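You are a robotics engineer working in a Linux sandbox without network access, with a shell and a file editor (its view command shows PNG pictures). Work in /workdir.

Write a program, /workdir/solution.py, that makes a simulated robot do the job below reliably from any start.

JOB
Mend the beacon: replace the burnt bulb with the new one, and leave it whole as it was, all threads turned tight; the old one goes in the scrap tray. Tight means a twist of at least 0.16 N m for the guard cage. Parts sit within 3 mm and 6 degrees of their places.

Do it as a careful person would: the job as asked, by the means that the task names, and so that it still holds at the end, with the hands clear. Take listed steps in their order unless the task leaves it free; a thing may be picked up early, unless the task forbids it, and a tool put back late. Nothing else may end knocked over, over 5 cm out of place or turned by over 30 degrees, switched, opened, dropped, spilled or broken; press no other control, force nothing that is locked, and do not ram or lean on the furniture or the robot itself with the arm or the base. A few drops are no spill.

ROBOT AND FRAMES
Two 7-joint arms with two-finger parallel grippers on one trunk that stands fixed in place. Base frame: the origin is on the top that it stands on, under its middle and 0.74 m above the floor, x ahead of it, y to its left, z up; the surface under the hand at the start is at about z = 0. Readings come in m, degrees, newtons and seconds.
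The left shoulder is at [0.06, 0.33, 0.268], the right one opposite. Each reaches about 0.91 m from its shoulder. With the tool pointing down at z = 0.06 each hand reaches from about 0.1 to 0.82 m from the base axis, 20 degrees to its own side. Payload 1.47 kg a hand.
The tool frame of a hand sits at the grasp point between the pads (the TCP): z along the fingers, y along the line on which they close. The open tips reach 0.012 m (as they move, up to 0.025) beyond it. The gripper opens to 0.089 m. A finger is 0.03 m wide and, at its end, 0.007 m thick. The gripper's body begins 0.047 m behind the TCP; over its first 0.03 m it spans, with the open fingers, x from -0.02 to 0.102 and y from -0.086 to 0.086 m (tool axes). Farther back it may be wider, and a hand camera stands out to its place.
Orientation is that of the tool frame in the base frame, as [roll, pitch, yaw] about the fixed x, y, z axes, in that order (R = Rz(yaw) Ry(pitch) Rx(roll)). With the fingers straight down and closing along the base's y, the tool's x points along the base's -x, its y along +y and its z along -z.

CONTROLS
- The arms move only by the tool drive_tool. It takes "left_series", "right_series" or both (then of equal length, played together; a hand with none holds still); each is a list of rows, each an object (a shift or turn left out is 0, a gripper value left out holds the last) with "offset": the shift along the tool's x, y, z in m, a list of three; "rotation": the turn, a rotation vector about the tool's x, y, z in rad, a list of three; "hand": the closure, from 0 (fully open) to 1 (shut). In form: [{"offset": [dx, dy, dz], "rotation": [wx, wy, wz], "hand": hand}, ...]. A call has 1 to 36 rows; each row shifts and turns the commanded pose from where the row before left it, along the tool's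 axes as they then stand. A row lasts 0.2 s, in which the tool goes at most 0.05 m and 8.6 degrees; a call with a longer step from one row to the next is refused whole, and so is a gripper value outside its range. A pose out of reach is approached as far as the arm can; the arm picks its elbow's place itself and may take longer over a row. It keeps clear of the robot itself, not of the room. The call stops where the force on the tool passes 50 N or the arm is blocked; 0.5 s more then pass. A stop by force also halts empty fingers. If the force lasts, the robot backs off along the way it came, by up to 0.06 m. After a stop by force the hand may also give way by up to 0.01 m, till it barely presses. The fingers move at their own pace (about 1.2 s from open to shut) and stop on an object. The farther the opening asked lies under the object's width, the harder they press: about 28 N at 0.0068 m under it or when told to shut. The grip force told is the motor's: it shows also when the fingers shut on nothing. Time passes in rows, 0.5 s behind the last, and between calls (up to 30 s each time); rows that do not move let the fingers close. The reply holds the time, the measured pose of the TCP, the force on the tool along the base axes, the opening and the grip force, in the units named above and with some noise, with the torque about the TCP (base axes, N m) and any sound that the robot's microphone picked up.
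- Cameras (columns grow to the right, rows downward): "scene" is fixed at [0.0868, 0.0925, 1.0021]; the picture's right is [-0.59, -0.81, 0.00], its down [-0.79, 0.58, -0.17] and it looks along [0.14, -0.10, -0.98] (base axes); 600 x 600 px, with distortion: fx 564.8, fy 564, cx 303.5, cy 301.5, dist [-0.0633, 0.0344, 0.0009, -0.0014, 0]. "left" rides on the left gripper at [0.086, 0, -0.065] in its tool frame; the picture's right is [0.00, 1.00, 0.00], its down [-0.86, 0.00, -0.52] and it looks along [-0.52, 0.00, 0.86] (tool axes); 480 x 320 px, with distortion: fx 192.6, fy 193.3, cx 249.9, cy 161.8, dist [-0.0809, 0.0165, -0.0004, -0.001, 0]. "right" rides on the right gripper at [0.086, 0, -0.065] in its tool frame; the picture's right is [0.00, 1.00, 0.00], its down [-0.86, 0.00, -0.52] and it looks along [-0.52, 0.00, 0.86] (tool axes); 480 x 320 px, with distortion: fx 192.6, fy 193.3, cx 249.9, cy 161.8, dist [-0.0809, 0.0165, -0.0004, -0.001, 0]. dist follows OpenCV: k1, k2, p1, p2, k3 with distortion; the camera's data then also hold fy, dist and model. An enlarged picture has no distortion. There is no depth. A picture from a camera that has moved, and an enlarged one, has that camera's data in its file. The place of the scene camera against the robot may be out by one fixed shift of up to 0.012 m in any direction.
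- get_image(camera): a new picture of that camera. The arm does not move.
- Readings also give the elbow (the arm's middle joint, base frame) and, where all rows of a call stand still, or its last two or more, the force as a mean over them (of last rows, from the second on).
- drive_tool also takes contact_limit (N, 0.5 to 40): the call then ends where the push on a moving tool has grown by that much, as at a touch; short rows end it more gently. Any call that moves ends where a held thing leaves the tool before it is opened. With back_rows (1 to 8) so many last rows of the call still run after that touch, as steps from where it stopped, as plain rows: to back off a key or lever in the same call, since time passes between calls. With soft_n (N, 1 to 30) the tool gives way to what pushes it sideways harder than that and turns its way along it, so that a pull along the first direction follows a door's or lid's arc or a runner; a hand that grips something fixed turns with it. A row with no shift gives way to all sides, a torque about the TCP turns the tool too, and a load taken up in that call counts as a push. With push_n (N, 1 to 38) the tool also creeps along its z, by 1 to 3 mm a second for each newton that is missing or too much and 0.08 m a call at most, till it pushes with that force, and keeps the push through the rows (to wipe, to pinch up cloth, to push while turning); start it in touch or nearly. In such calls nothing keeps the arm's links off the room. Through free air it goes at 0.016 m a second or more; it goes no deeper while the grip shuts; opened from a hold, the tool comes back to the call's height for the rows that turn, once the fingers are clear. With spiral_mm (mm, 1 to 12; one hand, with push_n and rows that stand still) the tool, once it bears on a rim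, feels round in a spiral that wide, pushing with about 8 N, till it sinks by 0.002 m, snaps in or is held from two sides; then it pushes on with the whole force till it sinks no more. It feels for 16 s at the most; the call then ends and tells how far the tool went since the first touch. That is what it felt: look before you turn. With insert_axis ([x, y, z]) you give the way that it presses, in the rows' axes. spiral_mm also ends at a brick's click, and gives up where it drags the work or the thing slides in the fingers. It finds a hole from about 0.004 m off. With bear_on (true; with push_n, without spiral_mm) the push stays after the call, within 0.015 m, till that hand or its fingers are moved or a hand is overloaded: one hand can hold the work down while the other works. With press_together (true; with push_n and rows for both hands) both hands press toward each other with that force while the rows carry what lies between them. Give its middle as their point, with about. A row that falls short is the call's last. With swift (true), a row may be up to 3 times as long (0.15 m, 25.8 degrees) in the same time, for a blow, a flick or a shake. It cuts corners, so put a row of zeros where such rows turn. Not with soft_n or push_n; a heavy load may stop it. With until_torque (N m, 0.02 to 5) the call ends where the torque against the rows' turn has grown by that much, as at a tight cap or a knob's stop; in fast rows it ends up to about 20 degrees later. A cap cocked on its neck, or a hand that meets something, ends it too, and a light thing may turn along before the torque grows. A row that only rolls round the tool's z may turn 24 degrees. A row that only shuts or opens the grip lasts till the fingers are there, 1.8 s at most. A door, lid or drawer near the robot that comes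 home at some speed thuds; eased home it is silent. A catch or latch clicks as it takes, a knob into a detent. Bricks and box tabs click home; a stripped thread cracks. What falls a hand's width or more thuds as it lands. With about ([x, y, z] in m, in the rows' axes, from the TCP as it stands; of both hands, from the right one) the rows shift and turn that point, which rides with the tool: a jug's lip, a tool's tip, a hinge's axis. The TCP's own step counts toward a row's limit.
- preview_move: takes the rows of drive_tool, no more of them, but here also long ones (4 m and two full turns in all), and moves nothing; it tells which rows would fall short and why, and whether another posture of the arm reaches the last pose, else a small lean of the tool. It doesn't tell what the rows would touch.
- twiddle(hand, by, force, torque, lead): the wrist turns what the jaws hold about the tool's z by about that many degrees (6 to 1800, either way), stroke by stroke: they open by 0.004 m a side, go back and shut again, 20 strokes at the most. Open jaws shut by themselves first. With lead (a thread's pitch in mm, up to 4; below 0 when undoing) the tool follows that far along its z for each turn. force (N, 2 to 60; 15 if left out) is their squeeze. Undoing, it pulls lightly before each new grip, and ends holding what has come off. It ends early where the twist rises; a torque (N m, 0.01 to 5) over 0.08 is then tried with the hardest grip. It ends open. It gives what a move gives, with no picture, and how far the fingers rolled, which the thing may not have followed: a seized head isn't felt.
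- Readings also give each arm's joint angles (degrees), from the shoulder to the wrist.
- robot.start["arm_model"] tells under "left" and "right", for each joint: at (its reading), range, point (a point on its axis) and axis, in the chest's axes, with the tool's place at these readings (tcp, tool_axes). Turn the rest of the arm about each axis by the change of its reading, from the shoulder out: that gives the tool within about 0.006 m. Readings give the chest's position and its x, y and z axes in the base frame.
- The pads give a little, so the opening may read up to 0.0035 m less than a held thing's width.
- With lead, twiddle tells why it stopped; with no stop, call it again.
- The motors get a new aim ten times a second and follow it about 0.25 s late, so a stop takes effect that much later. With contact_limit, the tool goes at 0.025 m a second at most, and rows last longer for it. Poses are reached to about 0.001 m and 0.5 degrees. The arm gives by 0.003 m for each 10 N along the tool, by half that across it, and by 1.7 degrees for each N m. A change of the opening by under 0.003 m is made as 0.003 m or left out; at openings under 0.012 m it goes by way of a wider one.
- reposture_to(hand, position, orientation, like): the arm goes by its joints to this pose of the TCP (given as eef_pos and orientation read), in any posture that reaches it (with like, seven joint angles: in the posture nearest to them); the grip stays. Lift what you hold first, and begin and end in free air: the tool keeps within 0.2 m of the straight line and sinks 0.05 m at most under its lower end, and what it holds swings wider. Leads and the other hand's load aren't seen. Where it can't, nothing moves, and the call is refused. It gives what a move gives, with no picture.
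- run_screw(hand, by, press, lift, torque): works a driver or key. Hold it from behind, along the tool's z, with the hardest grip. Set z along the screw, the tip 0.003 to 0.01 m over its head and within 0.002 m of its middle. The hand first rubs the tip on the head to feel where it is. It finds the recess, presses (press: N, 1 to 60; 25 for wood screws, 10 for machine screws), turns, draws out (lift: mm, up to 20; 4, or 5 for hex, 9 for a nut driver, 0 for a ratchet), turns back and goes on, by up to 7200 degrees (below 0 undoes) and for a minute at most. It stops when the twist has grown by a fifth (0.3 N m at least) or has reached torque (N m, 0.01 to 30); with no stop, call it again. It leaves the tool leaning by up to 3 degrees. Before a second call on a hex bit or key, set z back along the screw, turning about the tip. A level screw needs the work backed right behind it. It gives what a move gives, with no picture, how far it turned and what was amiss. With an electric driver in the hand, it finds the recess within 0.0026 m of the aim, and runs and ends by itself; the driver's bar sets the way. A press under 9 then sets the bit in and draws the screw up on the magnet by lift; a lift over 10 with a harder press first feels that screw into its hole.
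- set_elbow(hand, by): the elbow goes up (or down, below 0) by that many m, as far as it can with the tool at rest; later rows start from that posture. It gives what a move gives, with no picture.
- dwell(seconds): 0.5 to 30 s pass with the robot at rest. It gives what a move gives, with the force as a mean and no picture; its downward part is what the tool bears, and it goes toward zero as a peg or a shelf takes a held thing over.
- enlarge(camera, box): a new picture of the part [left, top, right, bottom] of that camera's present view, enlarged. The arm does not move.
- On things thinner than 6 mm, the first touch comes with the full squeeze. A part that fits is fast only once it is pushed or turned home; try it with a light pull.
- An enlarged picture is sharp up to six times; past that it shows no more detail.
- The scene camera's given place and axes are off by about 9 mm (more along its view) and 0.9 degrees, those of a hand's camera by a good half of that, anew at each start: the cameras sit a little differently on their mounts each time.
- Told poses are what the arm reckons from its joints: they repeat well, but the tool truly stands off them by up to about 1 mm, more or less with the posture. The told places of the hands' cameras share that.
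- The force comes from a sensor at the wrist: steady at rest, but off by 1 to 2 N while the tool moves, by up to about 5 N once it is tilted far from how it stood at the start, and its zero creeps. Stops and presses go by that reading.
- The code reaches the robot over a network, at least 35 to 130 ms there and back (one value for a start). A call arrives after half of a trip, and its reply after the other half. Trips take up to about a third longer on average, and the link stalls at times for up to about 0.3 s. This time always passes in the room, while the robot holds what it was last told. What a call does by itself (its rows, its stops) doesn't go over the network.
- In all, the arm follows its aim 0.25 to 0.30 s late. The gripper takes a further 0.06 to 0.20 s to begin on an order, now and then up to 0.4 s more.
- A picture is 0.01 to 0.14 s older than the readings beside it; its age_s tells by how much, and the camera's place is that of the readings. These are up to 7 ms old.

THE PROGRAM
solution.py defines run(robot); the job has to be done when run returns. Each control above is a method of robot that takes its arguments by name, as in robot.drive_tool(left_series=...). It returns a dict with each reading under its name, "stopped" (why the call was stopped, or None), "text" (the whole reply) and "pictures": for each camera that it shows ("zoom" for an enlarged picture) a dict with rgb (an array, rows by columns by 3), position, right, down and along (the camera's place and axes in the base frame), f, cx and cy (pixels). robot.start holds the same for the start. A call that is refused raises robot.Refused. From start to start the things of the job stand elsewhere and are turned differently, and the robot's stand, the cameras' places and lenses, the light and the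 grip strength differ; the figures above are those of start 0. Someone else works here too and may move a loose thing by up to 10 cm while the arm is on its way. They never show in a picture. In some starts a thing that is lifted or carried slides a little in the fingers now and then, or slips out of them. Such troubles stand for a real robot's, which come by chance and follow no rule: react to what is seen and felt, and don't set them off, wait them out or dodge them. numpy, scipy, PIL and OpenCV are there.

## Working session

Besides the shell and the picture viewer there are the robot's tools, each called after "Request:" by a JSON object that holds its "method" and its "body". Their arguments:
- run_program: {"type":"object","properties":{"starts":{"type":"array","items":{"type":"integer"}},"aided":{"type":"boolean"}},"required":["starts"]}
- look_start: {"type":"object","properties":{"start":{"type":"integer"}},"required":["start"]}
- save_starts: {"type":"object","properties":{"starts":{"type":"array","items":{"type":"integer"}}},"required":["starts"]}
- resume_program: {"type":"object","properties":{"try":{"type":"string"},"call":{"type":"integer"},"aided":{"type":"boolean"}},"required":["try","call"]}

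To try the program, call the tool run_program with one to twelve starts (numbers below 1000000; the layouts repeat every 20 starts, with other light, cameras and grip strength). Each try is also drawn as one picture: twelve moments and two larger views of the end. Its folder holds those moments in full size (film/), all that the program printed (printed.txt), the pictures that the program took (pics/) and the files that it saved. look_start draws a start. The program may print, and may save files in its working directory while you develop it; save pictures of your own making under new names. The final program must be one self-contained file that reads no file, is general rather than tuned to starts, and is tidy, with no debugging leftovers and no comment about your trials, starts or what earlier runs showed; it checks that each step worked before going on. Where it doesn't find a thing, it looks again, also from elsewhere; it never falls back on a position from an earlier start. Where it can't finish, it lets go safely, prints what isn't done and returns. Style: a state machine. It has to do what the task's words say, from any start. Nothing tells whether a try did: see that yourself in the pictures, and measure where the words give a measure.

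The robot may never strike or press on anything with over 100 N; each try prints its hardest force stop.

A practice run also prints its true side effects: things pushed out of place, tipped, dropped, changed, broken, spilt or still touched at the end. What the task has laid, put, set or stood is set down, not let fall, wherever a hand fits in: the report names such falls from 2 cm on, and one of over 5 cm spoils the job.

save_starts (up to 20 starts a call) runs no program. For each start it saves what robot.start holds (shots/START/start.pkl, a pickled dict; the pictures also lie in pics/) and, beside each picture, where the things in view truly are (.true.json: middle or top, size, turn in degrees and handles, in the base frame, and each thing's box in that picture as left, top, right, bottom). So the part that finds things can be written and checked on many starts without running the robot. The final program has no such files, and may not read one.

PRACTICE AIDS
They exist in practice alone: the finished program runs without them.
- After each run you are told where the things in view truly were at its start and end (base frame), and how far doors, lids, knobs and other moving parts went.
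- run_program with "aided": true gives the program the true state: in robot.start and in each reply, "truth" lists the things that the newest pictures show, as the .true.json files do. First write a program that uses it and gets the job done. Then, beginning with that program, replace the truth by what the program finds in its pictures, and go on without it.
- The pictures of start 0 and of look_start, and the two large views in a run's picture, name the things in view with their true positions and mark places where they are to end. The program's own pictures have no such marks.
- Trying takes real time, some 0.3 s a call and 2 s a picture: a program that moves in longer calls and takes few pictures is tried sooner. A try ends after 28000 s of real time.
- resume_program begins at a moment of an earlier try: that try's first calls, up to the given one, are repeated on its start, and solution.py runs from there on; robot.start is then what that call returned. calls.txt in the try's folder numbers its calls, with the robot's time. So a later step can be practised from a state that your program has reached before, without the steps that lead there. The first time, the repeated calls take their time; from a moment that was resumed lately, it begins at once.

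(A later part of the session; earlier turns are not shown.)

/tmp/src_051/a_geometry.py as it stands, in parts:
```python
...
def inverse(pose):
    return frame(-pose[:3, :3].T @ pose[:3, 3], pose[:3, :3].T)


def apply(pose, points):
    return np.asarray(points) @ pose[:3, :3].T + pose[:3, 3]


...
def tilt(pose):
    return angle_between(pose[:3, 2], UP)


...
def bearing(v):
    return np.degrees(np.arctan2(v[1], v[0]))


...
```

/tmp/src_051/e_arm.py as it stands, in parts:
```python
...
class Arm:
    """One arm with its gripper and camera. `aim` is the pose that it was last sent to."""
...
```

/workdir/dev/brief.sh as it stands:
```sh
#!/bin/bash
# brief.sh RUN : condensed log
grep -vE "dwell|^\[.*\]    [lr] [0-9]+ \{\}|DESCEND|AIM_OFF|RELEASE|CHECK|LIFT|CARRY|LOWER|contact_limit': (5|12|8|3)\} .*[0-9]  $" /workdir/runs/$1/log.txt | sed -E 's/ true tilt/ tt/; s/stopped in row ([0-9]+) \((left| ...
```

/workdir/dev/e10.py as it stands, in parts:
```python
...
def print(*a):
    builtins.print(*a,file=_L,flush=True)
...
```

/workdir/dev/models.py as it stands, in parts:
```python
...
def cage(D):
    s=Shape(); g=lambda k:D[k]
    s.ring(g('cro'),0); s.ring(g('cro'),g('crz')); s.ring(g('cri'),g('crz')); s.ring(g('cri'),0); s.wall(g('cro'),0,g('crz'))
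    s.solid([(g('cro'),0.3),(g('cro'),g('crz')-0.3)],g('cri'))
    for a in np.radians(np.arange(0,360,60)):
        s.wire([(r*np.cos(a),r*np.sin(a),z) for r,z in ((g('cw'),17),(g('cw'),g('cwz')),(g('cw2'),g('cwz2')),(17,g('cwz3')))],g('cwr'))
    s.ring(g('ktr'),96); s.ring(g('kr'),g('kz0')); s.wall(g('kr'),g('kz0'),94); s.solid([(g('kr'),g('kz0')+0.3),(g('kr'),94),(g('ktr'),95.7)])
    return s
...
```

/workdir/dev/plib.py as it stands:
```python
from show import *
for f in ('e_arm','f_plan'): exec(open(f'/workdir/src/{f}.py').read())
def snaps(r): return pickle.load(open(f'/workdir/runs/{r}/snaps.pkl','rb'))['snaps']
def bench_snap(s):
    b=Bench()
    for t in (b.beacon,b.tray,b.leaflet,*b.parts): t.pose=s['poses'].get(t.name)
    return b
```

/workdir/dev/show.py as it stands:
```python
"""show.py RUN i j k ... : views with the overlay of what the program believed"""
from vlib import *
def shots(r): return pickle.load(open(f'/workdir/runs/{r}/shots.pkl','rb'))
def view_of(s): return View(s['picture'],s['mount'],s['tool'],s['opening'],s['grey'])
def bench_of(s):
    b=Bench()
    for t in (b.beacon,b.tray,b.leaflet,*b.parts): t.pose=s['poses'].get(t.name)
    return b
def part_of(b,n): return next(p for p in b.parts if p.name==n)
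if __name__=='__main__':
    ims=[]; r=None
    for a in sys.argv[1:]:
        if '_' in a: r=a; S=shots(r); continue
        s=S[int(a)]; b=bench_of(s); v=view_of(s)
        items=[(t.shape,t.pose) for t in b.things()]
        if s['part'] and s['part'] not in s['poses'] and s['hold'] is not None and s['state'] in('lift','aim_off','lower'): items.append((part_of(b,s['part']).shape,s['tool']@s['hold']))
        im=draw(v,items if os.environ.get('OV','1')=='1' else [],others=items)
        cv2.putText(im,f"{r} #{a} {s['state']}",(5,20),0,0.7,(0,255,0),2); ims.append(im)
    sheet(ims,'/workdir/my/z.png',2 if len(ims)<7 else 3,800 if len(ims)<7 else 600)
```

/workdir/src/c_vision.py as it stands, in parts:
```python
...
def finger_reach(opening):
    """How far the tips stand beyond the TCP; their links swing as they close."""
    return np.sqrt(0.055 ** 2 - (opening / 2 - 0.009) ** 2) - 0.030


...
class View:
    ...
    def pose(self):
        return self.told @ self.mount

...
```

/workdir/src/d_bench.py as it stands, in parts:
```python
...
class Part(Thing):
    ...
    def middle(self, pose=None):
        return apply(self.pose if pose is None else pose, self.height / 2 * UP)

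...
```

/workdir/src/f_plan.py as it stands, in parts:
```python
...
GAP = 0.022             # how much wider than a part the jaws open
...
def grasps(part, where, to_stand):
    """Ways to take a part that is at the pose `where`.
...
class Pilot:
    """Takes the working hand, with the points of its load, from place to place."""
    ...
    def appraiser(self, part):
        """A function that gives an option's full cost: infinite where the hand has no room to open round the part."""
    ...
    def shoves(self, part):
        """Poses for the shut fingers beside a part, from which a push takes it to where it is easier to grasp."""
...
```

```bash
cd /workdir; python3 dev/odd.py 055 900; dev/brief.sh 055_start172 150 | awk '/DROP/{f=1} f' | grep -v "preview" | head -90
```

```text
055_start154 t=972.9 moves 25 upsets 2 handovers 11 twist None trouble neither hand can reach the dome cpu 149
    70:UPSET cage  the part has left the fingers; 72:SEARCH cage; 76:confirm#16 cage 0.57 err6.0; 77:confirm#17 cage 0.57 err6.0; 78:confirm#18 cage 0.2 err152.6; 127:DROP dome (354.7; 131:UPSET dome TABLE  the part has left the fingers; 133:SEARCH dome TABLE; 137:confirm#28 dome 0.38 err18.0; 138:confirm#29 dome 0.32 err12.7; 139:confirm#30 dome 0.3 err12.9; 141:confirm#32 dome 0.27 err19.0; 142:confirm#33 dome 0.46 err12.9; 193:confirm#45 new bulb 0.0 err84.1; 193:SEARCH new bulb; 197:confirm#47 new bulb 0.0 err84.1; 200:confirm#50 new bulb 0.19 err113.8; 246:WITHDRAW dome SOCKET; 247:SEARCH dome SOCKET; 263:WITHDRAW dome SOCKET; 264:SEARCH dome SOCKET; 269:confirm#68 dome 0.55 err1.7; 281:WITHDRAW dome SOCKET; 282:SEARCH dome SOCKET; 298:WITHDRAW dome SOCKET; 299:SEARCH dome SOCKET; 315:WITHDRAW dome SOCKET; 316:SEARCH dome SOCKET; 329:confirm#86 dome 0.63 err3.1; 335:SEARCH dome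 SOCKET; 
055_start160 t=722.0 moves 13 upsets 2 handovers 0 twist 0.30000000000000004 trouble None cpu 126
    97:DROP dome (291.6; 101:UPSET dome TABLE  the part has left the fingers; 103:SEARCH dome TABLE; 125:DROP dome (321.0; 129:UPSET dome TABLE  the part has left the fingers; 131:SEARCH dome TABLE; 135:confirm#30 dome 0.37 err13.6; 136:confirm#31 dome 0.37 err13.8; 137:confirm#32 dome 0.27 err141.6; 138:confirm#33 dome 0.4 err1.9; 139:confirm#34 dome 0.35 err42.0; 140:confirm#35 dome 0.56 err156.7; 146:pinpoint#37 dome 0.27 err154.5; 187:slid burnt bulb 7mm sw0; 206:between_jaws#50 #50 0.1s new bulb 0.64 err2.3; 209:slid new bulb 3mm sw18; 212:in_hand#52 new bulb 0.54 err1.4; 233:in_hand#57 new bulb 0.54 err0.9; 233:slid new bulb 6mm sw0; 263:confirm#64 dome 0.65 err2.7; 270:slid dome -32mm sw75; 280:confirm#68 dome 0.63 err2.8; 283:confirm#69 dome 0.68 err4.1; 287:between_jaws#70 dome 0.68 err3.8; 290:in_hand#71 dome 0.81 err2.7; 290:slid dome -6mm sw45; 293:in_hand#72 dome 0.64 err2.9; 30
055_start161 t=760.2 moves 14 upsets 2 handovers 0 twist 0.31 trouble None cpu 91
    180:DROP collar; 184:UPSET collar  the part has left the fingers; 187:SEARCH collar; 192:confirm#40 collar 0.19 err8.4; 193:confirm#41 collar 0.22 err8.4; 211:slid collar -25mm sw90; 232:WITHDRAW collar; 233:SEARCH collar; 254:slid collar -9mm sw60; 279:DROP collar; 283:UPSET collar  the part has left the fingers; 285:SEARCH collar
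055_start162 t=1464.6 moves 21 upsets 2 handovers 0 twist 0.29 trouble None cpu 551
    123:DROP collar; 127:UPSET collar  the part has left the fingers; 129:SEARCH collar; 162:confirm#35 burnt bulb 0.75 err4.6; 175:DROP new bulb; 179:UPSET new bulb  the part has left the fingers; 181:SEARCH new bulb; 185:confirm#40 new bulb 0.48 err17.2; 186:confirm#41 new bulb 0.16 err109.4; 187:confirm#42 new bulb 0.3 err71.0; 188:confirm#43 new bulb 0.38 err26.0; 189:confirm#44 new bulb 0.27 err237.4; 190:confirm#45 new bulb 0.14 err136.7; 203:SEARCH new bulb; 208:confirm#49 new bulb 0.0 err58.9; 209:confirm#50 new bulb 0.39 err122.6; 210:confirm#51 new bulb 0.33 err18.6; 211:confirm#52 new bulb 0.27 err100.5; 212:confirm#53 new bulb 0.39 err25.7; 213:confirm#54 new bulb 0.45 err25.5; 214:confirm#55 new bulb 0.33 err104.6; 220:pinpoint#57 new bulb 0.47 err6.0; 226:pinpoint#59 new bulb 0.27 err102.0; 232:pinpoint#61 new bulb 0.45 err6.4; 238:pinpoint#63 new bulb 0.52 err10.7; 245:SEARCH 
055_start164 t=1307.3 moves 18 upsets 2 handovers 11 twist None trouble neither hand can reach the new bulb cpu 575
    102:DROP dome (330.2; 106:UPSET dome TABLE  the part has left the fingers; 108:SEARCH dome TABLE; 112:confirm#23 dome 0.19 err143.0; 113:confirm#24 dome 0.31 err192.3; 114:confirm#25 dome 0.3 err190.5; 120:pinpoint#27 dome 0.5 err197.6; 123:confirm#28 dome 0.24 err184.3; 123:SEARCH dome TABLE; 127:confirm#30 dome 0.42 err196.5; 128:confirm#31 dome 0.17 err209.3; 129:confirm#32 dome 0.13 err151.4; 130:confirm#33 dome 0.4 err149.3; 131:confirm#34 dome 0.42 err188.0; 132:confirm#35 dome 0.39 err192.6; 138:pinpoint#37 dome 0.44 err204.0; 144:pinpoint#39 dome 0.49 err203.4; 150:pinpoint#41 dome 0.4 err148.2; 156:pinpoint#43 dome 0.44 err203.2; 160:confirm#45 dome 0.22 err159.9; 161:confirm#46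 dome 0.66 err190.2; 162:confirm#47 dome 0.64 err190.6; 163:confirm#48 dome 0.66 err155.1; 169:pinpoint#50 dome 0.37 err204.1; 175:pinpoint#52 dome 0.42 err147.2; 181:pinpoint#54 dome 0.64 err181.2; 184:c
055_start167 t=1392.0 moves 23 upsets 9 handovers 0 twist 0.30000000000000004 trouble None cpu 426
    155:DROP new bulb; 159:UPSET new bulb  the part has left the fingers; 161:SEARCH new bulb; 165:confirm#35 new bulb 0.25 err23.3; 166:confirm#36 new bulb 0.21 err213.4; 167:confirm#37 new bulb 0.2 err179.9; 169:confirm#39 new bulb 0.56 err6.9; 170:confirm#40 new bulb 0.38 err115.2; 182:pinpoint#44 new bulb 0.2 err125.8; 192:slid new bulb -30mm sw90; 213:slid new bulb 8mm sw45; 216:in_hand#53 new bulb 0.54 err0.7; 237:DROP new bulb; 241:UPSET new bulb  the part has left the fingers; 243:SEARCH new bulb; 247:confirm#59 new bulb 0.3 err129.9; 248:confirm#60 new bulb 0.27 err206.3; 249:confirm#61 new bulb 0.32 err21.2; 251:confirm#63 new bulb 0.36 err2.0; 264:confirm#67 cage 0.09 err50.6; 264:SEARCH cage; 268:confirm#69 cage 0.09 err51.4; 271:confirm#72 cage 0.17 err209.3; 281:UPSET new bulb  the part has left the fingers; 283:SEARCH new bulb; 287:confirm#76 new bulb 0.39 err15.1; 288:confirm
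055_start168 t=782.6 moves 12 upsets 2 handovers 0 twist 0.3 trouble None cpu 125
    73:in_hand#16 cage 0.72 err2.4; 73:slid cage 5mm sw0; 96:DROP dome (358.6; 100:UPSET dome TABLE  the part has left the fingers; 102:SEARCH dome TABLE; 107:confirm#22 dome 0.29 err13.8; 108:confirm#23 dome 0.49 err36.5; 109:confirm#24 dome 0.25 err15.7; 115:pinpoint#26 dome 0.19 err18.4; 119:confirm#28 dome 0.41 err12.8; 120:confirm#29 dome 0.43 err12.7; 121:confirm#30 dome 0.33 err396.9; 123:confirm#32 dome 0.38 err8.7; 124:confirm#33 dome 0.36 err398.7; 229:in_hand#57 dome 0.75 err2.6; 229:slid dome -50mm sw135; 232:DROP dome (359.6; 236:UPSET dome TABLE  the part has left the fingers; 238:SEARCH dome TABLE; 242:confirm#59 dome 0.66 err13.8; 243:confirm#60 dome 0.66 err13.5; 244:confirm#61 dome 0.57 err13.3; 261:slid dome -40mm sw118; 264:in_hand#67 dome 0.81 err3.5; 281:in_hand#71 dome 0.93 err2.5; 281:slid dome -19mm sw60; 292:confirm#73 dome 0.86 err2.9
055_start169 t=941.4 moves 18 upsets 2 handovers 0 twist 0.29 trouble None cpu 139
    99:DROP dome (335.6; 103:UPSET dome TABLE  the part has left the fingers; 105:SEARCH dome TABLE; 109:confirm#23 dome 0.42 err13.2; 110:confirm#24 dome 0.43 err13.2; 111:confirm#25 dome 0.55 err0.9; 131:DROP collar; 135:UPSET collar  the part has left the fingers; 137:SEARCH collar; 141:confirm#32 collar 0.29 err10.5; 142:confirm#33 collar 0.29 err8.1; 143:confirm#34 collar 0.21 err9.5; 146:confirm#37 collar 0.71 err4.8; 228:confirm#55 dome 0.13 err39.9; 228:SEARCH dome TABLE; 232:confirm#57 dome 0.08 err40.5; 233:confirm#58 dome 0.33 err11.8; 234:confirm#59 dome 0.34 err12.5; 235:confirm#60 dome 0.32 err20.5; 236:confirm#61 dome 0.55 err1.6; 237:confirm#62 dome 0.34 err10.6; 238:confirm#63 dome 0.19 err13.4; 255:slid collar -25mm sw90; 275:slid collar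 6mm sw30; 314:SEARCH dome SOCKET; 318:confirm#82 dome 0.37 err3.5; 319:confirm#83 dome 0.4 err15.0; 320:confirm#84 dome 0.3 err15.4; 321:c
055_start171 t=768.1 moves 14 upsets 2 handovers 0 twist 0.29 trouble None cpu 97
    190:DROP collar; 195:UPSET collar  the part has left the fingers; 197:SEARCH collar; 201:confirm#42 collar 0.28 err8.8; 218:slid collar -27mm sw105; 236:between_jaws#52 collar 0.96 err2.5; 239:slid collar -8mm sw60; 241:DROP collar; 245:UPSET collar  the part has left the fingers; 247:SEARCH collar; 268:slid collar -22mm sw120; 289:slid collar 6mm sw45
055_start172 t=689.1 moves 16 upsets 1 handovers 11 twist None trouble neither hand can reach the holding collar cpu 101
    118:DROP collar; 122:UPSET collar  the part has left the fingers; 124:SEARCH collar; 128:confirm#25 collar 0.44 err9.9; 129:confirm#26 collar 0.41 err10.4; 130:confirm#27 collar 0.43 err9.9; 131:confirm#28 collar 0.44 err9.9; 179:CHANGE_ARM collar; 198:SEARCH collar; 228:CHANGE_ARM collar; 233:SEARCH collar; 245:CHANGE_ARM collar; 248:SEARCH collar; 281:CHANGE_ARM collar; 287:SEARCH collar; 299:CHANGE_ARM collar; 302:SEARCH collar; 335:CHANGE_ARM collar; 339:SEARCH collar; 351:CHANGE_ARM collar; 354:SEARCH collar; 386:CHANGE_ARM collar; 392:SEARCH collar; 404:CHANGE_ARM collar; 408:SEARCH collar; 439:CHANGE_ARM collar; 445:SEARCH collar; 457:CHANGE_ARM collar; 457:GIVE_UP collar  neither hand can reach the holding coll
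055_start175 t=631.3 moves 11 upsets 2 handovers 0 twist 0.29 trouble None cpu 78
    166:DROP new bulb; 170:UPSET new bulb  the part has left the fingers; 172:SEARCH new bulb; 177:confirm#36 new bulb 0.24 err166.5; 178:confirm#37 new bulb 0.32 err160.3; 210:DROP collar; 214:UPSET collar  the part has left the fingers; 216:SEARCH collar
055_start178 t=744.9 moves 13 upsets 2 handovers 0 twist 0.29 trouble None cpu 123
    73:DROP cage; 77:UPSET cage  the part has left the fingers; 79:SEARCH cage; 83:confirm#17 cage 0.29 err246.2; 84:confirm#18 cage 0.31 err24.8; 85:confirm#19 cage 0.32 err24.7; 86:confirm#20 cage 0.51 err4.6; 87:confirm#21 cage 0.5 err4.5; 88:confirm#22 cage 0.45 err235.2; 211:DROP dome (202.4; 215:UPSET dome SOCKET  the part has left the fingers; 217:SEARCH dome SOCKET; 221:confirm#52 dome 0.34 err13.4; 222:confirm#53 dome 0.47 err23.9; 223:confirm#54 dome 0.23 err12.3; 226:confirm#57 dome 0.41 err232.8; 242:slid dome -43mm sw90; 263:slid dome -10mm sw45; 266:slid dome -10mm sw45; 301:between_jaws#76 cage 0.53 err1.6; 304:slid cage -43mm sw60; 382:confirm#88 burnt bulb 0.74 err2.5
[118  241.8] DROP holding collar (371.0 381.4 151.0) tilt 21.9 yaw -88 ERR (31.0 231.4 8.0) tt 0 yaw -90.0
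[122  246.6] UPSET holding collar TABLE left elbow (-74.1 276.9 528.0) the part has left the fingers
[122  246.6] RECOVER holding collar TABLE left elbow (-74.1 276.9 528.0)
[124  250.3] SEARCH holding collar TABLE left elbow (-94.9 278.0 517.0)
[127  253.2]   candidates #24 0.2s holding collar [0] 0.71 (427.5 408.9 12.9) tilt 1.9 yaw -0 ERR (-5.5 -0.1 -9.1) tt 143 yaw -79.0 | 0.71 (427.5 408.
[128  253.2]   confirm #25 0.2s holding collar 0.44 (428.9 409.0 13.0) tilt 177.4 yaw -179 ERR (-4.1 -0.0 -9.0) tt 143 yaw -79.0
[129  253.2]   confirm #26 0.2s holding collar 0.41 (428.1 408.3 12.9) tilt 2.3 yaw -0 ERR (-4.9 -0.7 -9.1) tt 143 yaw -79.0
[129  253.2]   candidates #26 2.0s holding collar [90, 180] 0.69 (428.3 409.5 13.1) tilt 178.8 yaw 180 ERR (-4.7 0.5 -8.9) tt 143 yaw -79.0 | 0.69 (42
[130  253.2]   confirm #27 0.2s holding collar 0.43 (428.5 408.7 13.2) tilt 178.8 yaw 180 ERR (-4.5 -0.3 -8.8) tt 143 yaw -79.0
[131  253.2]   confirm #28 0.2s holding collar 0.44 (428.5 408.6 13.2) tilt 178.9 yaw 180 ERR (-4.5 -0.4 -8.8) tt 143 yaw -79.0
[137  267.1]   pinpoint #30 10.3s holding collar 0.77 (431.9 408.9 21.7) tilt 143.0 yaw -168 ERR (-1.1 -0.1 -0.3) tt 143 yaw -79.0
[137  267.1] APPROACH burnt bulb TRAY left elbow (68.0 333.8 566.0)
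[142  283.4]   confirm #31 1.0s burnt bulb 0.73 (339.4 148.9 86.9) tilt 0.2 yaw -90 ERR (-0.6 -1.1 -0.1) tt 0 yaw -90.0
[148  294.1]   in_hand #32 0.7s burnt bulb 0.66 hold (-1.1 -0.1 46.4) swing 1.7 | (339.1 148.3 118.1) tilt 1.6 yaw -89 ERR (-0.9 -1.7 0.1) tt 0 yaw -9
[151  299.6]   in_hand #33 0.3s burnt bulb 0.70 hold (-1.1 -0.1 46.5) swing 1.7 | (348.3 -81.7 138.4) tilt 1.6 yaw -89 ERR (-0.7 -1.7 0.4) tt 1 yaw -9
[152  299.6]   find_flat #34 0.7s scrap tray 0.90 (349.4 -82.1 0.0) tilt 0.0 yaw 90 ERR (-0.6 -2.1) tt 0 yaw -90.0
[155  314.5]    l 24 {'cl': 3} p=(350.0 -81.8 51.0) F=[-0.4, 0.4, 1.0] Tz=0.01 w=0.0216 j7=10.2 e=0.51 STOP18  
[158  318.2]   confirm #35 0.4s burnt bulb 0.75 (349.2 -81.8 33.8) tilt 0.2 yaw -30 ERR (-0.8 -1.8 0.8) tt 0 yaw -90.0
[158  318.2] APPROACH new bulb SOCKET left elbow (166.1 258.0 537.1)
[161  322.7]   confirm #36 0.8s new bulb 0.82 (189.7 141.1 29.5) tilt 0.2 yaw -1 ERR (-0.3 0.1 0.5) tt 0 yaw 59.0
[165  329.2]   between_jaws #37 0.2s new bulb 0.71 (189.4 141.2 29.1) tilt 0.6 yaw -0 ERR (-0.6 0.2 0.1) tt 0 yaw 59.0
[168  333.0]   in_hand #38 0.6s new bulb 0.68 hold (-0.5 -0.1 46.1) swing 0.1 | (189.4 141.4 59.0) tilt 0.1 yaw -0 ERR (-0.6 -0.6 -0.0) tt 0 yaw 59.0
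[171  338.6]   in_hand #39 0.6s new bulb 0.58 hold (-0.6 -0.0 46.2) swing 0.1 | (339.1 150.2 139.4) tilt 0.2 yaw -28 ERR (-0.9 -0.8 -0.6) tt 0 yaw 30.
[171  338.6]   sight_beacon #39 0.1s (339.2 149.6 0.0) tilt 0.0 yaw -90
[174  348.9]    l 25 {'cl': 3} p=(340.6 149.0 104.2) F=[-0.6, 0.3, 1.1] Tz=0.0 w=0.0216 j7=-31.2 e=0.56 STOP19  
[177  352.9]   confirm #40 0.8s new bulb 0.72 (339.6 149.3 87.0) tilt 0.2 yaw -90 ERR (-0.4 -0.7 -0.0) tt 0 yaw 30.0
[177  352.9] APPROACH holding collar SOCKET left elbow (-14.0 340.9 555.9)
[178  355.2] MAKE_ROOM holding collar SOCKET left elbow (-14.0 340.9 555.9)
[178  355.2] SHOVE holding collar SOCKET left elbow (-14.0 340.9 555.9)
[179  357.4] CHANGE_ARM holding collar SOCKET left elbow (-14.0 340.9 555.9)
[182  366.3]    l 0 {'hand': 'left', 'position': [0.42, 0.58, 0.36], 'orientation': [-180.0, 0.0, -128.09785988731164], 'like': [65.5, -49.1, -23.7, 1
[186  375.2] CALIBRATE holding collar SOCKET right elbow (179.0 -235.8 523.8)
[198  392.6]   calibrate #45 1.3s 4 views 0.83 mount (3.7 2.0 5.8) [ 0.14  0.3  -0.07] beacon (340.3 149.4 0.0) tilt 0.0 yaw -90
[198  392.6] SEARCH holding collar SOCKET right elbow (119.9 -189.1 522.9)
[202  400.3]   confirm #47 0.2s holding collar 0.76 (433.4 408.2 21.9) tilt 142.9 yaw -170 ERR (0.4 -0.8 -0.1) tt 143 yaw -79.0
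[226  400.3] APPROACH holding collar SOCKET right elbow (125.1 -202.2 529.0)
[227  406.1] MAKE_ROOM holding collar SOCKET right elbow (125.1 -202.2 529.0)
[227  406.1] SHOVE holding collar SOCKET right elbow (125.1 -202.2 529.0)
[228  408.3] CHANGE_ARM holding collar SOCKET right elbow (125.1 -202.2 529.0)
[233  423.1]    r 0 {'hand': 'right', 'position': [0.42, -0.58, 0.36], 'orientation': [180.0, 0.0, 110.69155826840567], 'like': [29.4, 1.2, 5.1, 95.5,
[233  423.1] SEARCH holding collar SOCKET left elbow (38.2 397.1 557.1)
[237  426.5]   confirm #49 0.2s holding collar 0.81 (431.8 409.2 22.1) tilt 143.0 yaw -168 ERR (-1.2 0.2 0.1) tt 143 yaw -79.0
[243  436.4]   pinpoint #51 0.6s holding collar 0.78 (432.1 408.9 21.6) tilt 143.1 yaw -168 ERR (-0.9 -0.1 -0.4) tt 143 yaw -79.0
[243  436.4] APPROACH holding collar SOCKET left elbow (63.0 350.1 565.0)
[244  439.2] MAKE_ROOM holding collar SOCKET left elbow (63.0 350.1 565.0)
[244  439.2] SHOVE holding collar SOCKET left elbow (63.0 350.1 565.0)
[245  441.5] CHANGE_ARM holding collar SOCKET left elbow (63.0 350.1 565.0)
[248  450.4]    l 0 {'hand': 'left', 'position': [0.42, 0.58, 0.36], 'orientation': [-180.0, 0.0, -128.09785988731164], 'like': [65.5, -49.1, -23.7, 1
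[248  450.4] SEARCH holding collar SOCKET right elbow (58.9 -354.9 564.9)
[255  462.7]   confirm #53 0.2s holding collar 0.79 (433.8 407.9 21.8) tilt 142.8 yaw -169 ERR (0.8 -1.1 -0.2) tt 143 yaw -79.0
[279  462.7] APPROACH holding collar SOCKET right elbow (154.8 -201.0 519.2)
[280  469.4] MAKE_ROOM holding collar SOCKET right elbow (154.8 -201.0 519.2)
[280  469.4] SHOVE holding collar SOCKET right elbow (154.8 -201.0 519.2)
[281  471.6] CHANGE_ARM holding collar SOCKET right elbow (154.8 -201.0 519.2)
[287  487.0]    r 0 {'hand': 'right', 'position': [0.42, -0.58, 0.36], 'orientation': [180.0, 0.0, 110.69155826840567], 'like': [29.4, 1.2, 5.1, 95.5,
[287  487.0] SEARCH holding collar SOCKET left elbow (39.0 393.8 558.0)
[291  490.4]   confirm #55 0.2s holding collar 0.81 (431.8 409.2 22.1) tilt 142.9 yaw -168 ERR (-1.2 0.2 0.1) tt 143 yaw -79.0
[297  500.3]   pinpoint #57 0.6s holding collar 0.77 (432.0 409.0 21.8) tilt 143.1 yaw -168 ERR (-1.0 -0.0 -0.2) tt 143 yaw -79.0
[297  500.3] APPROACH holding collar SOCKET left elbow (65.0 347.9 565.0)
[298  503.1] MAKE_ROOM holding collar SOCKET left elbow (65.0 347.9 565.0)
[298  503.1] SHOVE holding collar SOCKET left elbow (65.0 347.9 565.0)
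[299  505.3] CHANGE_ARM holding collar SOCKET left elbow (65.0 347.9 565.0)
[302  514.1]    l 0 {'hand': 'left', 'position': [0.42, 0.58, 0.36], 'orientation': [-180.0, 0.0, -128.09785988731164], 'like': [65.5, -49.1, -23.7, 1
[302  514.1] SEARCH holding collar SOCKET right elbow (58.9 -355.0 565.1)
[309  526.3]   confirm #59 0.2s holding collar 0.83 (433.5 408.3 22.0) tilt 142.9 yaw -169 ERR (0.5 -0.7 0.0) tt 143 yaw -79.0
[333  526.3] APPROACH holding collar SOCKET right elbow (133.1 -207.0 528.9)
[334  532.6] MAKE_ROOM holding collar SOCKET right elbow (133.1 -207.0 528.9)
[334  532.6] SHOVE holding collar SOCKET right elbow (133.1 -207.0 528.9)
[335  534.8] CHANGE_ARM holding collar SOCKET right elbow (132.9 -208.1 529.1)
[339  548.0]    r 0 {'hand': 'right', 'position': [0.42, -0.58, 0.36], 'orientation': [180.0, 0.0, 110.69155826840567], 'like': [29.4, 1.2, 5.1, 95.5,
[339  548.0] SEARCH holding collar SOCKET left elbow (40.0 394.0 558.1)
[343  551.4]   confirm #61 0.2s holding collar 0.80 (431.7 409.1 22.3) tilt 142.8 yaw -167 ERR (-1.3 0.1 0.3) tt 143 yaw -79.0
[349  560.6]   pinpoint #63 0.6s holding collar 0.79 (432.0 408.7 21.9) tilt 143.2 yaw -168 ERR (-1.0 -0.3 -0.1) tt 143 yaw -79.0
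[349  560.6] APPROACH holding collar SOCKET left elbow (64.0 347.9 564.8)
[350  563.4] MAKE_ROOM holding collar SOCKET left elbow (64.0 347.9 564.8)
[350  563.4] SHOVE holding collar SOCKET left elbow (64.0 347.9 564.8)
[351  565.6] CHANGE_ARM holding collar SOCKET left elbow (64.0 347.9 564.8)
[354  574.6]    l 0 {'hand': 'left', 'position': [0.42, 0.58, 0.36], 'orientation': [-180.0, 0.0, -128.09785988731164], 'like': [65.5, -49.1, -23.7, 1
[354  574.6] SEARCH holding collar SOCKET right elbow (61.0 -353.9 564.8)
[360  585.8]   confirm #65 0.1s holding collar 0.75 (433.8 408.0 22.1) tilt 142.9 yaw -169 ERR (0.8 -1.0 0.1) tt 143 yaw -79.0
[384  585.8] APPROACH holding collar SOCKET right elbow (154.0 -199.2 517.9)
[385  591.8] MAKE_ROOM holding collar SOCKET right elbow (154.0 -199.2 517.9)
[385  591.8] SHOVE holding collar SOCKET right elbow (154.0 -199.2 517.9)
[386  593.7] CHANGE_ARM holding collar SOCKET right elbow (154.0 -199.2 517.9)
[392  608.6]    r 0 {'hand': 'right', 'position': [0.42, -0.58, 0.36], 'orientation': [180.0, 0.0, 110.69155826840567], 'like': [29.4, 1.2, 5.1, 95.5,
[392  608.6] SEARCH holding collar SOCKET left elbow (39.2 395.2 558.0)
[396  611.9]   confirm #67 0.1s holding collar 0.78 (431.6 408.9 22.3) tilt 142.9 yaw -167 ERR (-1.4 -0.1 0.3) tt 143 yaw -79.0
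[402  621.0]   pinpoint #69 0.4s holding collar 0.79 (431.8 408.8 21.6) tilt 143.3 yaw -167 ERR (-1.2 -0.2 -0.4) tt 143 yaw -79.0
[402  621.0] APPROACH holding collar SOCKET left elbow (63.1 348.0 565.1)
[403  623.5] MAKE_ROOM holding collar SOCKET left elbow (63.1 348.0 565.1)
```

```bash
cd /workdir; dev/brief.sh 055_start164 140 | awk '/DROP/{f=1} f' | grep -E "DROP|SHOVE|CHANGE|pinpoint|WITHDRAW|cl': 6|cl': 4|UPSET|APPROACH" | head -90; python3 - <<'E'
import cv2,glob,numpy as np
ims=[]
for k in (154,172,164):
    im=cv2.imread(f'runs/055_start{k}/film.png')[600:,120:520].copy(); cv2.putText(im,str(k),(5,25),0,0.8,(0,255,0),2); ims.append(cv2.resize(im,None,fx=1.5,fy=1.5))
cv2.imwrite('my/z.png',np.hstack(ims))
E
```

```text
[102  235.5] DROP dome (330.2 133.3 183.0) tilt 0.4 yaw -94 ERR (-8.8 -16.7 14.0) tt 0 yaw -90.0
[106  239.8] UPSET dome TABLE left elbow (-22.0 344.9 554.1) the part has left the fingers
[120  258.5]   pinpoint #27 14.9s dome 0.50 (372.4 -35.9 27.1) tilt 89.8 yaw 180 ERR (192.4 45.1 1.1) tt 90 yaw -36.0
[120  258.5] APPROACH dome TABLE left elbow (143.1 279.0 549.1)
[138  299.8]   pinpoint #37 15.1s dome 0.44 (379.9 -41.5 16.1) tilt 119.0 yaw 90 ERR (199.9 39.5 -9.9) tt 90 yaw -36.0
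[144  321.5]   pinpoint #39 16.2s dome 0.49 (379.2 -41.2 16.0) tilt 119.6 yaw 90 ERR (199.2 39.8 -10.0) tt 90 yaw -36.0
[150  344.5]   pinpoint #41 15.0s dome 0.40 (321.4 -39.2 11.3) tilt 122.6 yaw 91 ERR (141.4 41.8 -14.7) tt 90 yaw -36.0
[156  366.6]   pinpoint #43 15.6s dome 0.44 (379.9 -117.6 24.2) tilt 90.1 yaw -91 ERR (199.9 -36.6 -1.8) tt 90 yaw -36.0
[169  404.2]   pinpoint #50 14.5s dome 0.37 (380.9 -116.7 19.9) tilt 89.1 yaw 81 ERR (200.9 -35.7 -6.1) tt 90 yaw -36.0
[175  425.9]   pinpoint #52 17.5s dome 0.42 (320.9 -40.3 13.5) tilt 121.1 yaw 90 ERR (140.9 40.7 -12.5) tt 90 yaw -36.0
[181  450.4]   pinpoint #54 9.6s dome 0.64 (356.0 -119.6 44.8) tilt 88.0 yaw 90 ERR (176.0 -38.6 18.8) tt 90 yaw -36.0
[181  450.4] APPROACH dome TABLE left elbow (160.0 224.0 528.0)
[201  481.4]   pinpoint #65 8.3s dome 0.32 (370.8 -129.1 16.2) tilt 87.1 yaw 173 ERR (190.8 -48.1 -9.8) tt 90 yaw -36.0
[207  496.4]   pinpoint #67 8.5s dome 0.29 (372.7 -30.9 19.6) tilt 103.8 yaw -0 ERR (192.7 50.1 -6.4) tt 90 yaw -36.0
[213  511.5]   pinpoint #69 8.9s dome 0.39 (314.3 -45.6 19.3) tilt 92.4 yaw 90 ERR (134.3 35.4 -6.7) tt 90 yaw -36.0
[219  527.1]   pinpoint #71 9.0s dome 0.43 (369.0 -125.4 31.2) tilt 77.6 yaw 180 ERR (189.0 -44.4 5.2) tt 90 yaw -36.0
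[234  554.8]   pinpoint #80 8.8s dome 0.57 (322.5 -118.2 12.1) tilt 86.2 yaw 90 ERR (142.5 -37.2 -13.9) tt 90 yaw -36.0
[240  570.3]   pinpoint #82 8.8s dome 0.38 (330.0 -24.6 9.6) tilt 89.7 yaw 0 ERR (150.0 56.4 -16.4) tt 90 yaw -36.0
[246  586.4]   pinpoint #84 8.4s dome 0.62 (180.5 -80.2 22.2) tilt 91.3 yaw 53 ERR (0.5 0.8 -3.8) tt 90 yaw -36.0
[246  586.4] APPROACH holding collar TABLE left elbow (68.1 283.1 562.0)
[267  633.0] APPROACH burnt bulb TRAY left elbow (-58.0 352.1 541.0)
[288  671.1] APPROACH new bulb SOCKET left elbow (162.1 258.9 537.8)
[301  690.8] DROP new bulb (324.5 167.9 175.2) tilt 30.4 yaw -30 ERR (84.5 -53.1 115.2) tt 0 yaw -78.0
[305  695.1] UPSET new bulb SOCKET left elbow (-159.0 373.1 464.8) the part has left the fingers
[341  770.6]   pinpoint #118 9.4s new bulb 0.35 (513.4 178.2 17.0) tilt 90.2 yaw 12 ERR (78.4 -176.8 2.0) tt 98 yaw 49.0
[347  789.0]   pinpoint #120 9.6s new bulb 0.29 (547.8 20.1 9.0) tilt 131.6 yaw 75 ERR (112.8 -334.9 -6.0) tt 98 yaw 49.0
[353  806.0]   pinpoint #122 9.5s new bulb 0.20 (523.3 147.8 23.5) tilt 150.9 yaw 50 ERR (88.3 -207.2 8.5) tt 98 yaw 49.0
[368  844.6]   pinpoint #131 9.2s new bulb 0.28 (520.5 148.0 16.7) tilt 136.9 yaw 76 ERR (85.5 -207.0 1.7) tt 98 yaw 49.0
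[374  861.3]   pinpoint #133 9.4s new bulb 0.43 (486.9 304.6 26.2) tilt 125.3 yaw 76 ERR (51.9 -50.4 11.2) tt 98 yaw 49.0
[398  922.7]   pinpoint #148 13.0s new bulb 0.55 (435.0 355.2 15.2) tilt 97.9 yaw 48 ERR (0.0 0.2 0.2) tt 98 yaw 49.0
[404  942.9]   pinpoint #150 9.0s new bulb 0.33 (483.8 300.7 0.8) tilt 131.6 yaw 77 ERR (48.8 -54.3 -14.2) tt 98 yaw 49.0
[404  942.9] APPROACH new bulb SOCKET left elbow (105.1 108.2 461.0)
[404  942.9] SHOVE new bulb SOCKET left elbow (105.1 108.2 461.0)
[405  953.9] CHANGE_ARM new bulb SOCKET left elbow (105.1 108.2 461.0)
[452  993.9] APPROACH new bulb SOCKET right elbow (136.9 -194.2 521.0)
[453  997.9] SHOVE new bulb SOCKET right elbow (136.9 -194.2 521.0)
[454  999.8] CHANGE_ARM new bulb SOCKET right elbow (136.9 -194.2 521.0)
[470 1026.0]   pinpoint #161 13.4s new bulb 0.53 (434.7 355.2 14.7) tilt 98.5 yaw 49 ERR (-0.3 0.2 -0.3) tt 98 yaw 49.0
[470 1026.0] APPROACH new bulb SOCKET left elbow (61.9 398.1 557.9)
[471 1041.2] SHOVE new bulb SOCKET left elbow (61.9 398.1 557.9)
[472 1042.8] CHANGE_ARM new bulb SOCKET left elbow (61.9 398.1 557.9)
[504 1058.9] APPROACH new bulb SOCKET right elbow (133.2 -241.0 542.1)
[505 1062.8] SHOVE new bulb SOCKET right elbow (133.2 -241.0 542.1)
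[507 1064.3] CHANGE_ARM new bulb SOCKET right elbow (133.2 -241.0 542.1)
[522 1088.0]   pinpoint #167 13.1s new bulb 0.58 (434.7 354.8 15.9) tilt 98.3 yaw 115 ERR (-0.3 -0.2 0.9) tt 98 yaw 49.0
[522 1088.0] APPROACH new bulb SOCKET left elbow (63.0 437.8 546.0)
[523 1102.9] SHOVE new bulb SOCKET left elbow (63.0 437.8 546.0)
[524 1104.6] CHANGE_ARM new bulb SOCKET left elbow (63.0 437.8 546.0)
[558 1122.8] APPROACH new bulb SOCKET right elbow (133.9 -239.9 542.0)
[559 1126.5] SHOVE new bulb SOCKET right elbow (133.9 -239.9 542.0)
[560 1128.2] CHANGE_ARM new bulb SOCKET right elbow (133.9 -239.9 542.0)
[576 1152.8]   pinpoint #173 12.5s new bulb 0.57 (434.6 354.9 14.9) tilt 98.1 yaw 119 ERR (-0.4 -0.1 -0.1) tt 98 yaw 49.0
[576 1152.8] APPROACH new bulb SOCKET left elbow (63.1 467.0 532.1)
[577 1167.0] SHOVE new bulb SOCKET left elbow (63.1 467.0 532.1)
[578 1168.8] CHANGE_ARM new bulb SOCKET left elbow (63.1 467.0 532.1)
[612 1186.8] APPROACH new bulb SOCKET right elbow (132.9 -243.0 542.9)
[613 1190.7] SHOVE new bulb SOCKET right elbow (132.9 -243.0 542.9)
[615 1192.2] CHANGE_ARM new bulb SOCKET right elbow (132.9 -243.0 542.9)
[630 1215.6]   pinpoint #179 14.9s new bulb 0.58 (434.6 355.0 15.1) tilt 98.2 yaw 115 ERR (-0.4 -0.0 0.1) tt 98 yaw 49.0
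[630 1215.6] APPROACH new bulb SOCKET left elbow (62.9 490.9 518.1)
[631 1232.2] SHOVE new bulb SOCKET left elbow (62.9 490.9 518.1)
[632 1234.0] CHANGE_ARM new bulb SOCKET left elbow (62.9 490.9 518.1)
[666 1252.6] APPROACH new bulb SOCKET right elbow (133.1 -239.8 542.2)
[667 1256.8] SHOVE new bulb SOCKET right elbow (133.1 -239.8 542.2)
[669 1258.3] CHANGE_ARM new bulb SOCKET right elbow (133.1 -239.8 542.2)
[684 1282.2]   pinpoint #185 16.2s new bulb 0.58 (434.5 354.8 15.4) tilt 98.5 yaw 118 ERR (-0.5 -0.2 0.4) tt 98 yaw 49.0
[684 1282.2] APPROACH new bulb SOCKET left elbow (67.1 518.0 499.1)
[685 1300.1] SHOVE new bulb SOCKET left elbow (66.9 516.9 499.3)
[686 1301.7] CHANGE_ARM new bulb SOCKET left elbow (66.9 516.9 499.3)
```

View /workdir/my/z.png

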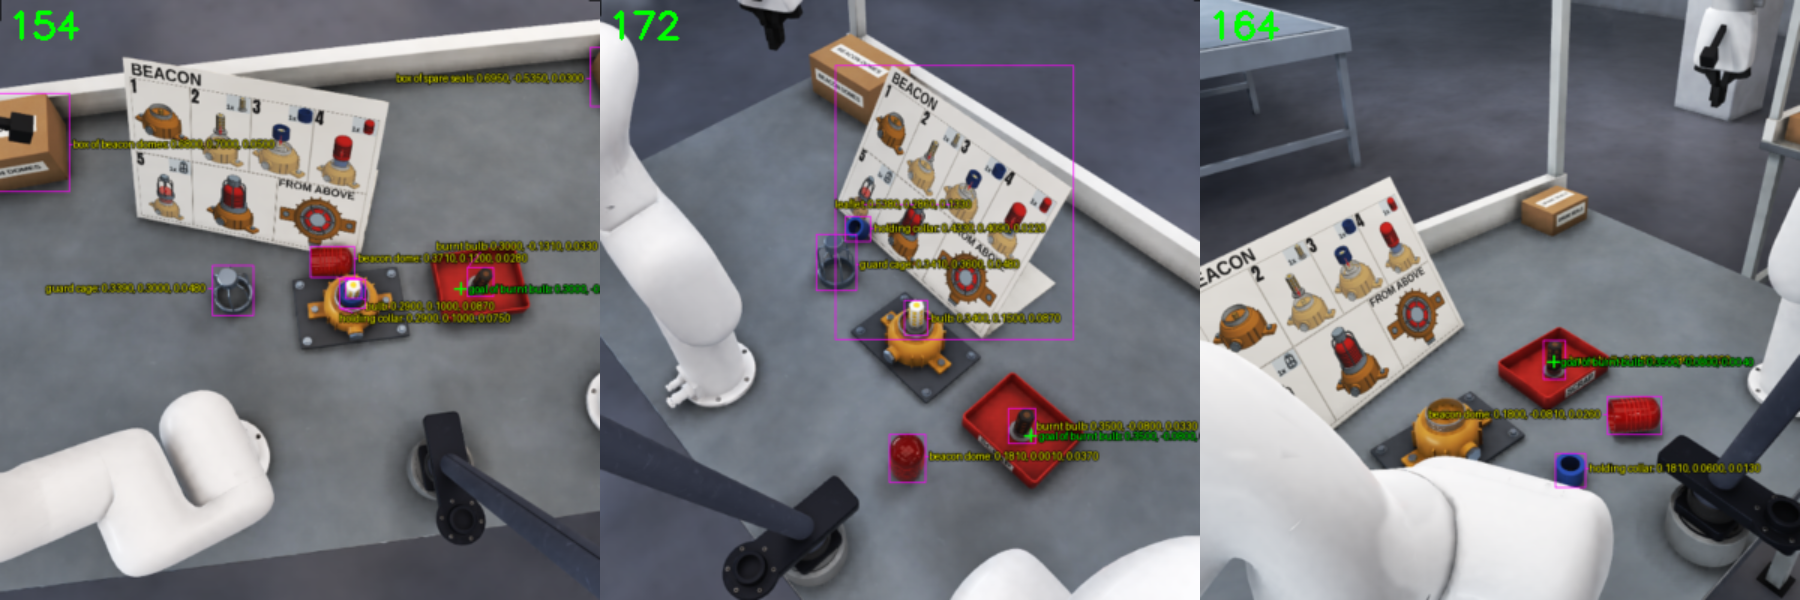

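```bash
cd /workdir/dev; cat > t55.py <<'E'
from plib import *
import collections
for r in sys.argv[1:]:
  s=next(x for x in snaps(r) if x['state']=='shove'); b=bench_snap(s); p=part_of(b,s['part'])
  print(r,p.name,(p.middle()*1000).round(),round(tilt(p.pose)),round(bearing(p.pose[:3,2])),'own leaflet frame',(apply(inverse(b.leaflet.pose),p.middle())*1000).round())
  arm=Arm.__new__(Arm); vars(arm).update(s['arms']['left']['arm']); arm.side='left'; arm.turn_to=lambda g:(0,0); pil=Pilot(arm,b)
  for gone in (False,True):
    if gone: b.cage.pose=None
    arm.opening=p.width+GAP; ap=pil.appraiser(p); G=[ap(g) for g in grasps(p,p.pose,True)]; print('  cage gone',gone,'grasps',len(G),int(np.isfinite(G).sum()))
    arm.opening=0.0; S=pil.shoves(p); ap=pil.appraiser(None); D=collections.defaultdict(list)
    for o in S:
        d=p.middle()-apply(o.pose,(0,0,finger_reach(0))); D[round(bearing(d))].append(float(np.round(ap(o))))
    print('   shoves',{k:min(v) for k,v in D.items()})
E
python3 t55.py 055_start172 055_start164 055_start154; cd ..;  dev/brief.sh 055_start154 150 | awk '/^\[23[0-9]/{f=1} f' | head -40
```

```text
055_start172 holding collar [432. 409.  22.] 143 0 own leaflet frame [-121. -108.   22.]
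  cage gone False grasps 48 0
   shoves {105: inf}
  cage gone True grasps 48 0
   shoves {105: 1207.0, 120: inf, -120: inf}
055_start164 new bulb [435. 355.  15.] 98 -45 own leaflet frame [-214. -118.   15.]
  cage gone False grasps 48 0
   shoves {}
  cage gone True grasps 48 0
   shoves {90: 662.0, 105: 327.0, 120: 396.0, 135: inf, 150: inf, 180: inf, -150: inf, -135: 413.0, -120: 244.0, -105: 563.0, -90: 744.0, -75: 952.0}
055_start154 dome [388. 193.  22.] 90 -132 own leaflet frame [  91. -126.   22.]
  cage gone False grasps 96 0
   shoves {75: 926.0, 90: inf, 150: inf, 165: inf, 180: inf, -165: inf, -150: inf, -135: inf, -120: 1071.0}
  cage gone True grasps 96 0
   shoves {75: 140.0, 90: inf, 105: inf, 120: inf, 135: inf, 150: inf, 165: inf, 180: inf, -165: inf, -150: inf, -135: 1395.0, -120: 1071.0}
[230  434.0]   in_hand #58 0.2s holding collar 0.90 hold (0.6 0.4 35.9) swing 0.5 | (319.9 439.2 42.8) tilt 0.1 yaw -71 ERR (0.9 0.2 -0.2) tt 0 yaw -7
[233  441.1]   in_hand #59 0.2s holding collar 0.89 hold (0.6 0.5 36.0) swing 0.5 | (291.7 100.0 159.0) tilt 0.6 yaw -90 ERR (0.7 -0.0 0.0) tt 1 yaw -
[233  441.1]   sight_beacon #59 0.1s (290.6 100.3 0.0) tilt 0.0 yaw -90
[236  453.4]    l 25 {'cl': 3} p=(290.1 100.9 98.2) F=[-0.3, -0.1, 0.6] Tz=0.01 w=0.0396 j7=-39.3 e=0.56 STOP19  
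[239  457.3]   confirm #60 0.2s holding collar 0.77 (290.4 100.3 75.6) tilt 0.0 yaw -90 ERR (0.4 0.3 0.6) tt 0 yaw -93.0
[239  457.3] APPROACH dome SOCKET left elbow (-15.0 361.9 553.9)
[243  465.1]   confirm #61 0.3s dome 0.66 (387.1 192.2 23.8) tilt 88.8 yaw -132 ERR (1.1 0.2 -1.2) tt 90 yaw -42.0
[246  470.0]    l 15 {'cl': 5} p=(362.1 162.5 71.4) F=[-0.4, -0.1, 0.3] Tz=-0.01 w=0.0728 j7=110.5 e=0.55 STOP11  
[246  470.0] WITHDRAW dome SOCKET left elbow (21.0 242.0 550.0)
[247  472.4] SEARCH dome SOCKET left elbow (-43.8 268.0 540.1)
[251  475.5]   confirm #63 0.3s dome 0.59 (386.8 191.8 23.6) tilt 88.9 yaw -132 ERR (0.8 -0.2 -1.4) tt 90 yaw -42.0
[257  484.2]   pinpoint #65 0.9s dome 0.69 (386.7 192.1 24.1) tilt 89.0 yaw -132 ERR (0.7 0.1 -0.9) tt 90 yaw -42.0
[257  484.2] APPROACH dome SOCKET left elbow (36.0 318.0 564.0)
[260  490.4]   confirm #66 0.3s dome 0.64 (387.0 192.2 23.7) tilt 88.9 yaw -132 ERR (1.0 0.2 -1.3) tt 90 yaw -42.0
[263  495.4]    l 16 {'cl': 5} p=(361.5 163.8 70.3) F=[-1.0, 0.2, 1.9] Tz=-0.07 w=0.0728 j7=104.5 e=0.54 STOP12  
[263  495.4] WITHDRAW dome SOCKET left elbow (8.1 231.0 544.0)
[264  497.8] SEARCH dome SOCKET left elbow (-53.0 260.1 534.0)
[269  502.0]   confirm #68 0.3s dome 0.55 (386.8 191.7 23.5) tilt 88.9 yaw -132 ERR (0.8 -0.3 -1.5) tt 90 yaw -42.0
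[275  510.6]   pinpoint #70 0.7s dome 0.68 (386.6 192.0 24.2) tilt 88.9 yaw -133 ERR (0.6 0.0 -0.8) tt 90 yaw -42.0
[275  510.6] APPROACH dome SOCKET left elbow (35.0 315.1 564.0)
[278  516.5]   confirm #71 0.2s dome 0.65 (387.1 192.2 23.8) tilt 89.0 yaw -132 ERR (1.1 0.2 -1.2) tt 90 yaw -42.0
[281  521.3]    l 15 {'cl': 5} p=(361.3 163.1 70.8) F=[-0.2, -0.3, 0.1] Tz=0.02 w=0.0728 j7=100.6 e=0.54 STOP11  
[281  521.3] WITHDRAW dome SOCKET left elbow (-4.2 219.1 536.9)
[282  523.7] SEARCH dome SOCKET left elbow (-63.9 252.9 528.0)
[286  526.7]   confirm #73 0.2s dome 0.57 (386.7 192.1 23.5) tilt 89.0 yaw -133 ERR (0.7 0.1 -1.5) tt 90 yaw -42.0
[292  535.3]   pinpoint #75 0.9s dome 0.66 (386.5 192.1 23.9) tilt 88.9 yaw -133 ERR (0.5 0.1 -1.1) tt 90 yaw -42.0
[292  535.3] APPROACH dome SOCKET left elbow (33.1 313.1 563.8)
[295  541.5]   confirm #76 0.3s dome 0.64 (387.2 192.2 23.7) tilt 88.9 yaw -133 ERR (1.2 0.2 -1.3) tt 90 yaw -42.0
[298  546.5]    l 15 {'cl': 5} p=(360.9 163.5 71.1) F=[0.1, -0.1, 0.5] Tz=0.02 w=0.0728 j7=96.4 e=0.53 STOP11  
[298  546.5] WITHDRAW dome SOCKET left elbow (-15.1 210.9 530.0)
[299  548.9] SEARCH dome SOCKET left elbow (-70.0 244.9 522.0)
[303  552.4]   confirm #78 0.2s dome 0.59 (387.1 191.8 23.5) tilt 89.0 yaw -133 ERR (1.1 -0.2 -1.5) tt 90 yaw -42.0
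[309  561.0]   pinpoint #80 0.8s dome 0.71 (386.5 192.0 23.8) tilt 88.7 yaw -132 ERR (0.5 0.0 -1.2) tt 90 yaw -42.0
[309  561.0] APPROACH dome SOCKET left elbow (26.2 296.2 561.9)
[312  566.4]   confirm #81 0.2s dome 0.62 (387.1 192.0 23.6) tilt 88.7 yaw -133 ERR (1.1 0.0 -1.4) tt 90 yaw -42.0
[315  571.3]    l 16 {'cl': 5} p=(361.6 163.1 71.0) F=[0.0, 0.3, 1.2] Tz=-0.01 w=0.0728 j7=86.0 e=0.51 STOP12  
[315  571.3] WITHDRAW dome SOCKET left elbow (-38.0 189.0 511.2)
[316  573.7] SEARCH dome SOCKET left elbow (-91.9 224.0 500.8)
[320  577.2]   confirm #83 0.3s dome 0.57 (387.0 191.9 23.3) tilt 88.6 yaw -133 ERR (1.0 -0.1 -1.7) tt 90 yaw -42.0
[326  586.0]   pinpoint #85 0.8s dome 0.68 (386.5 192.3 22.9) tilt 90.2 yaw 53 ERR (0.5 0.3 -2.1) tt 90 yaw -42.0
```

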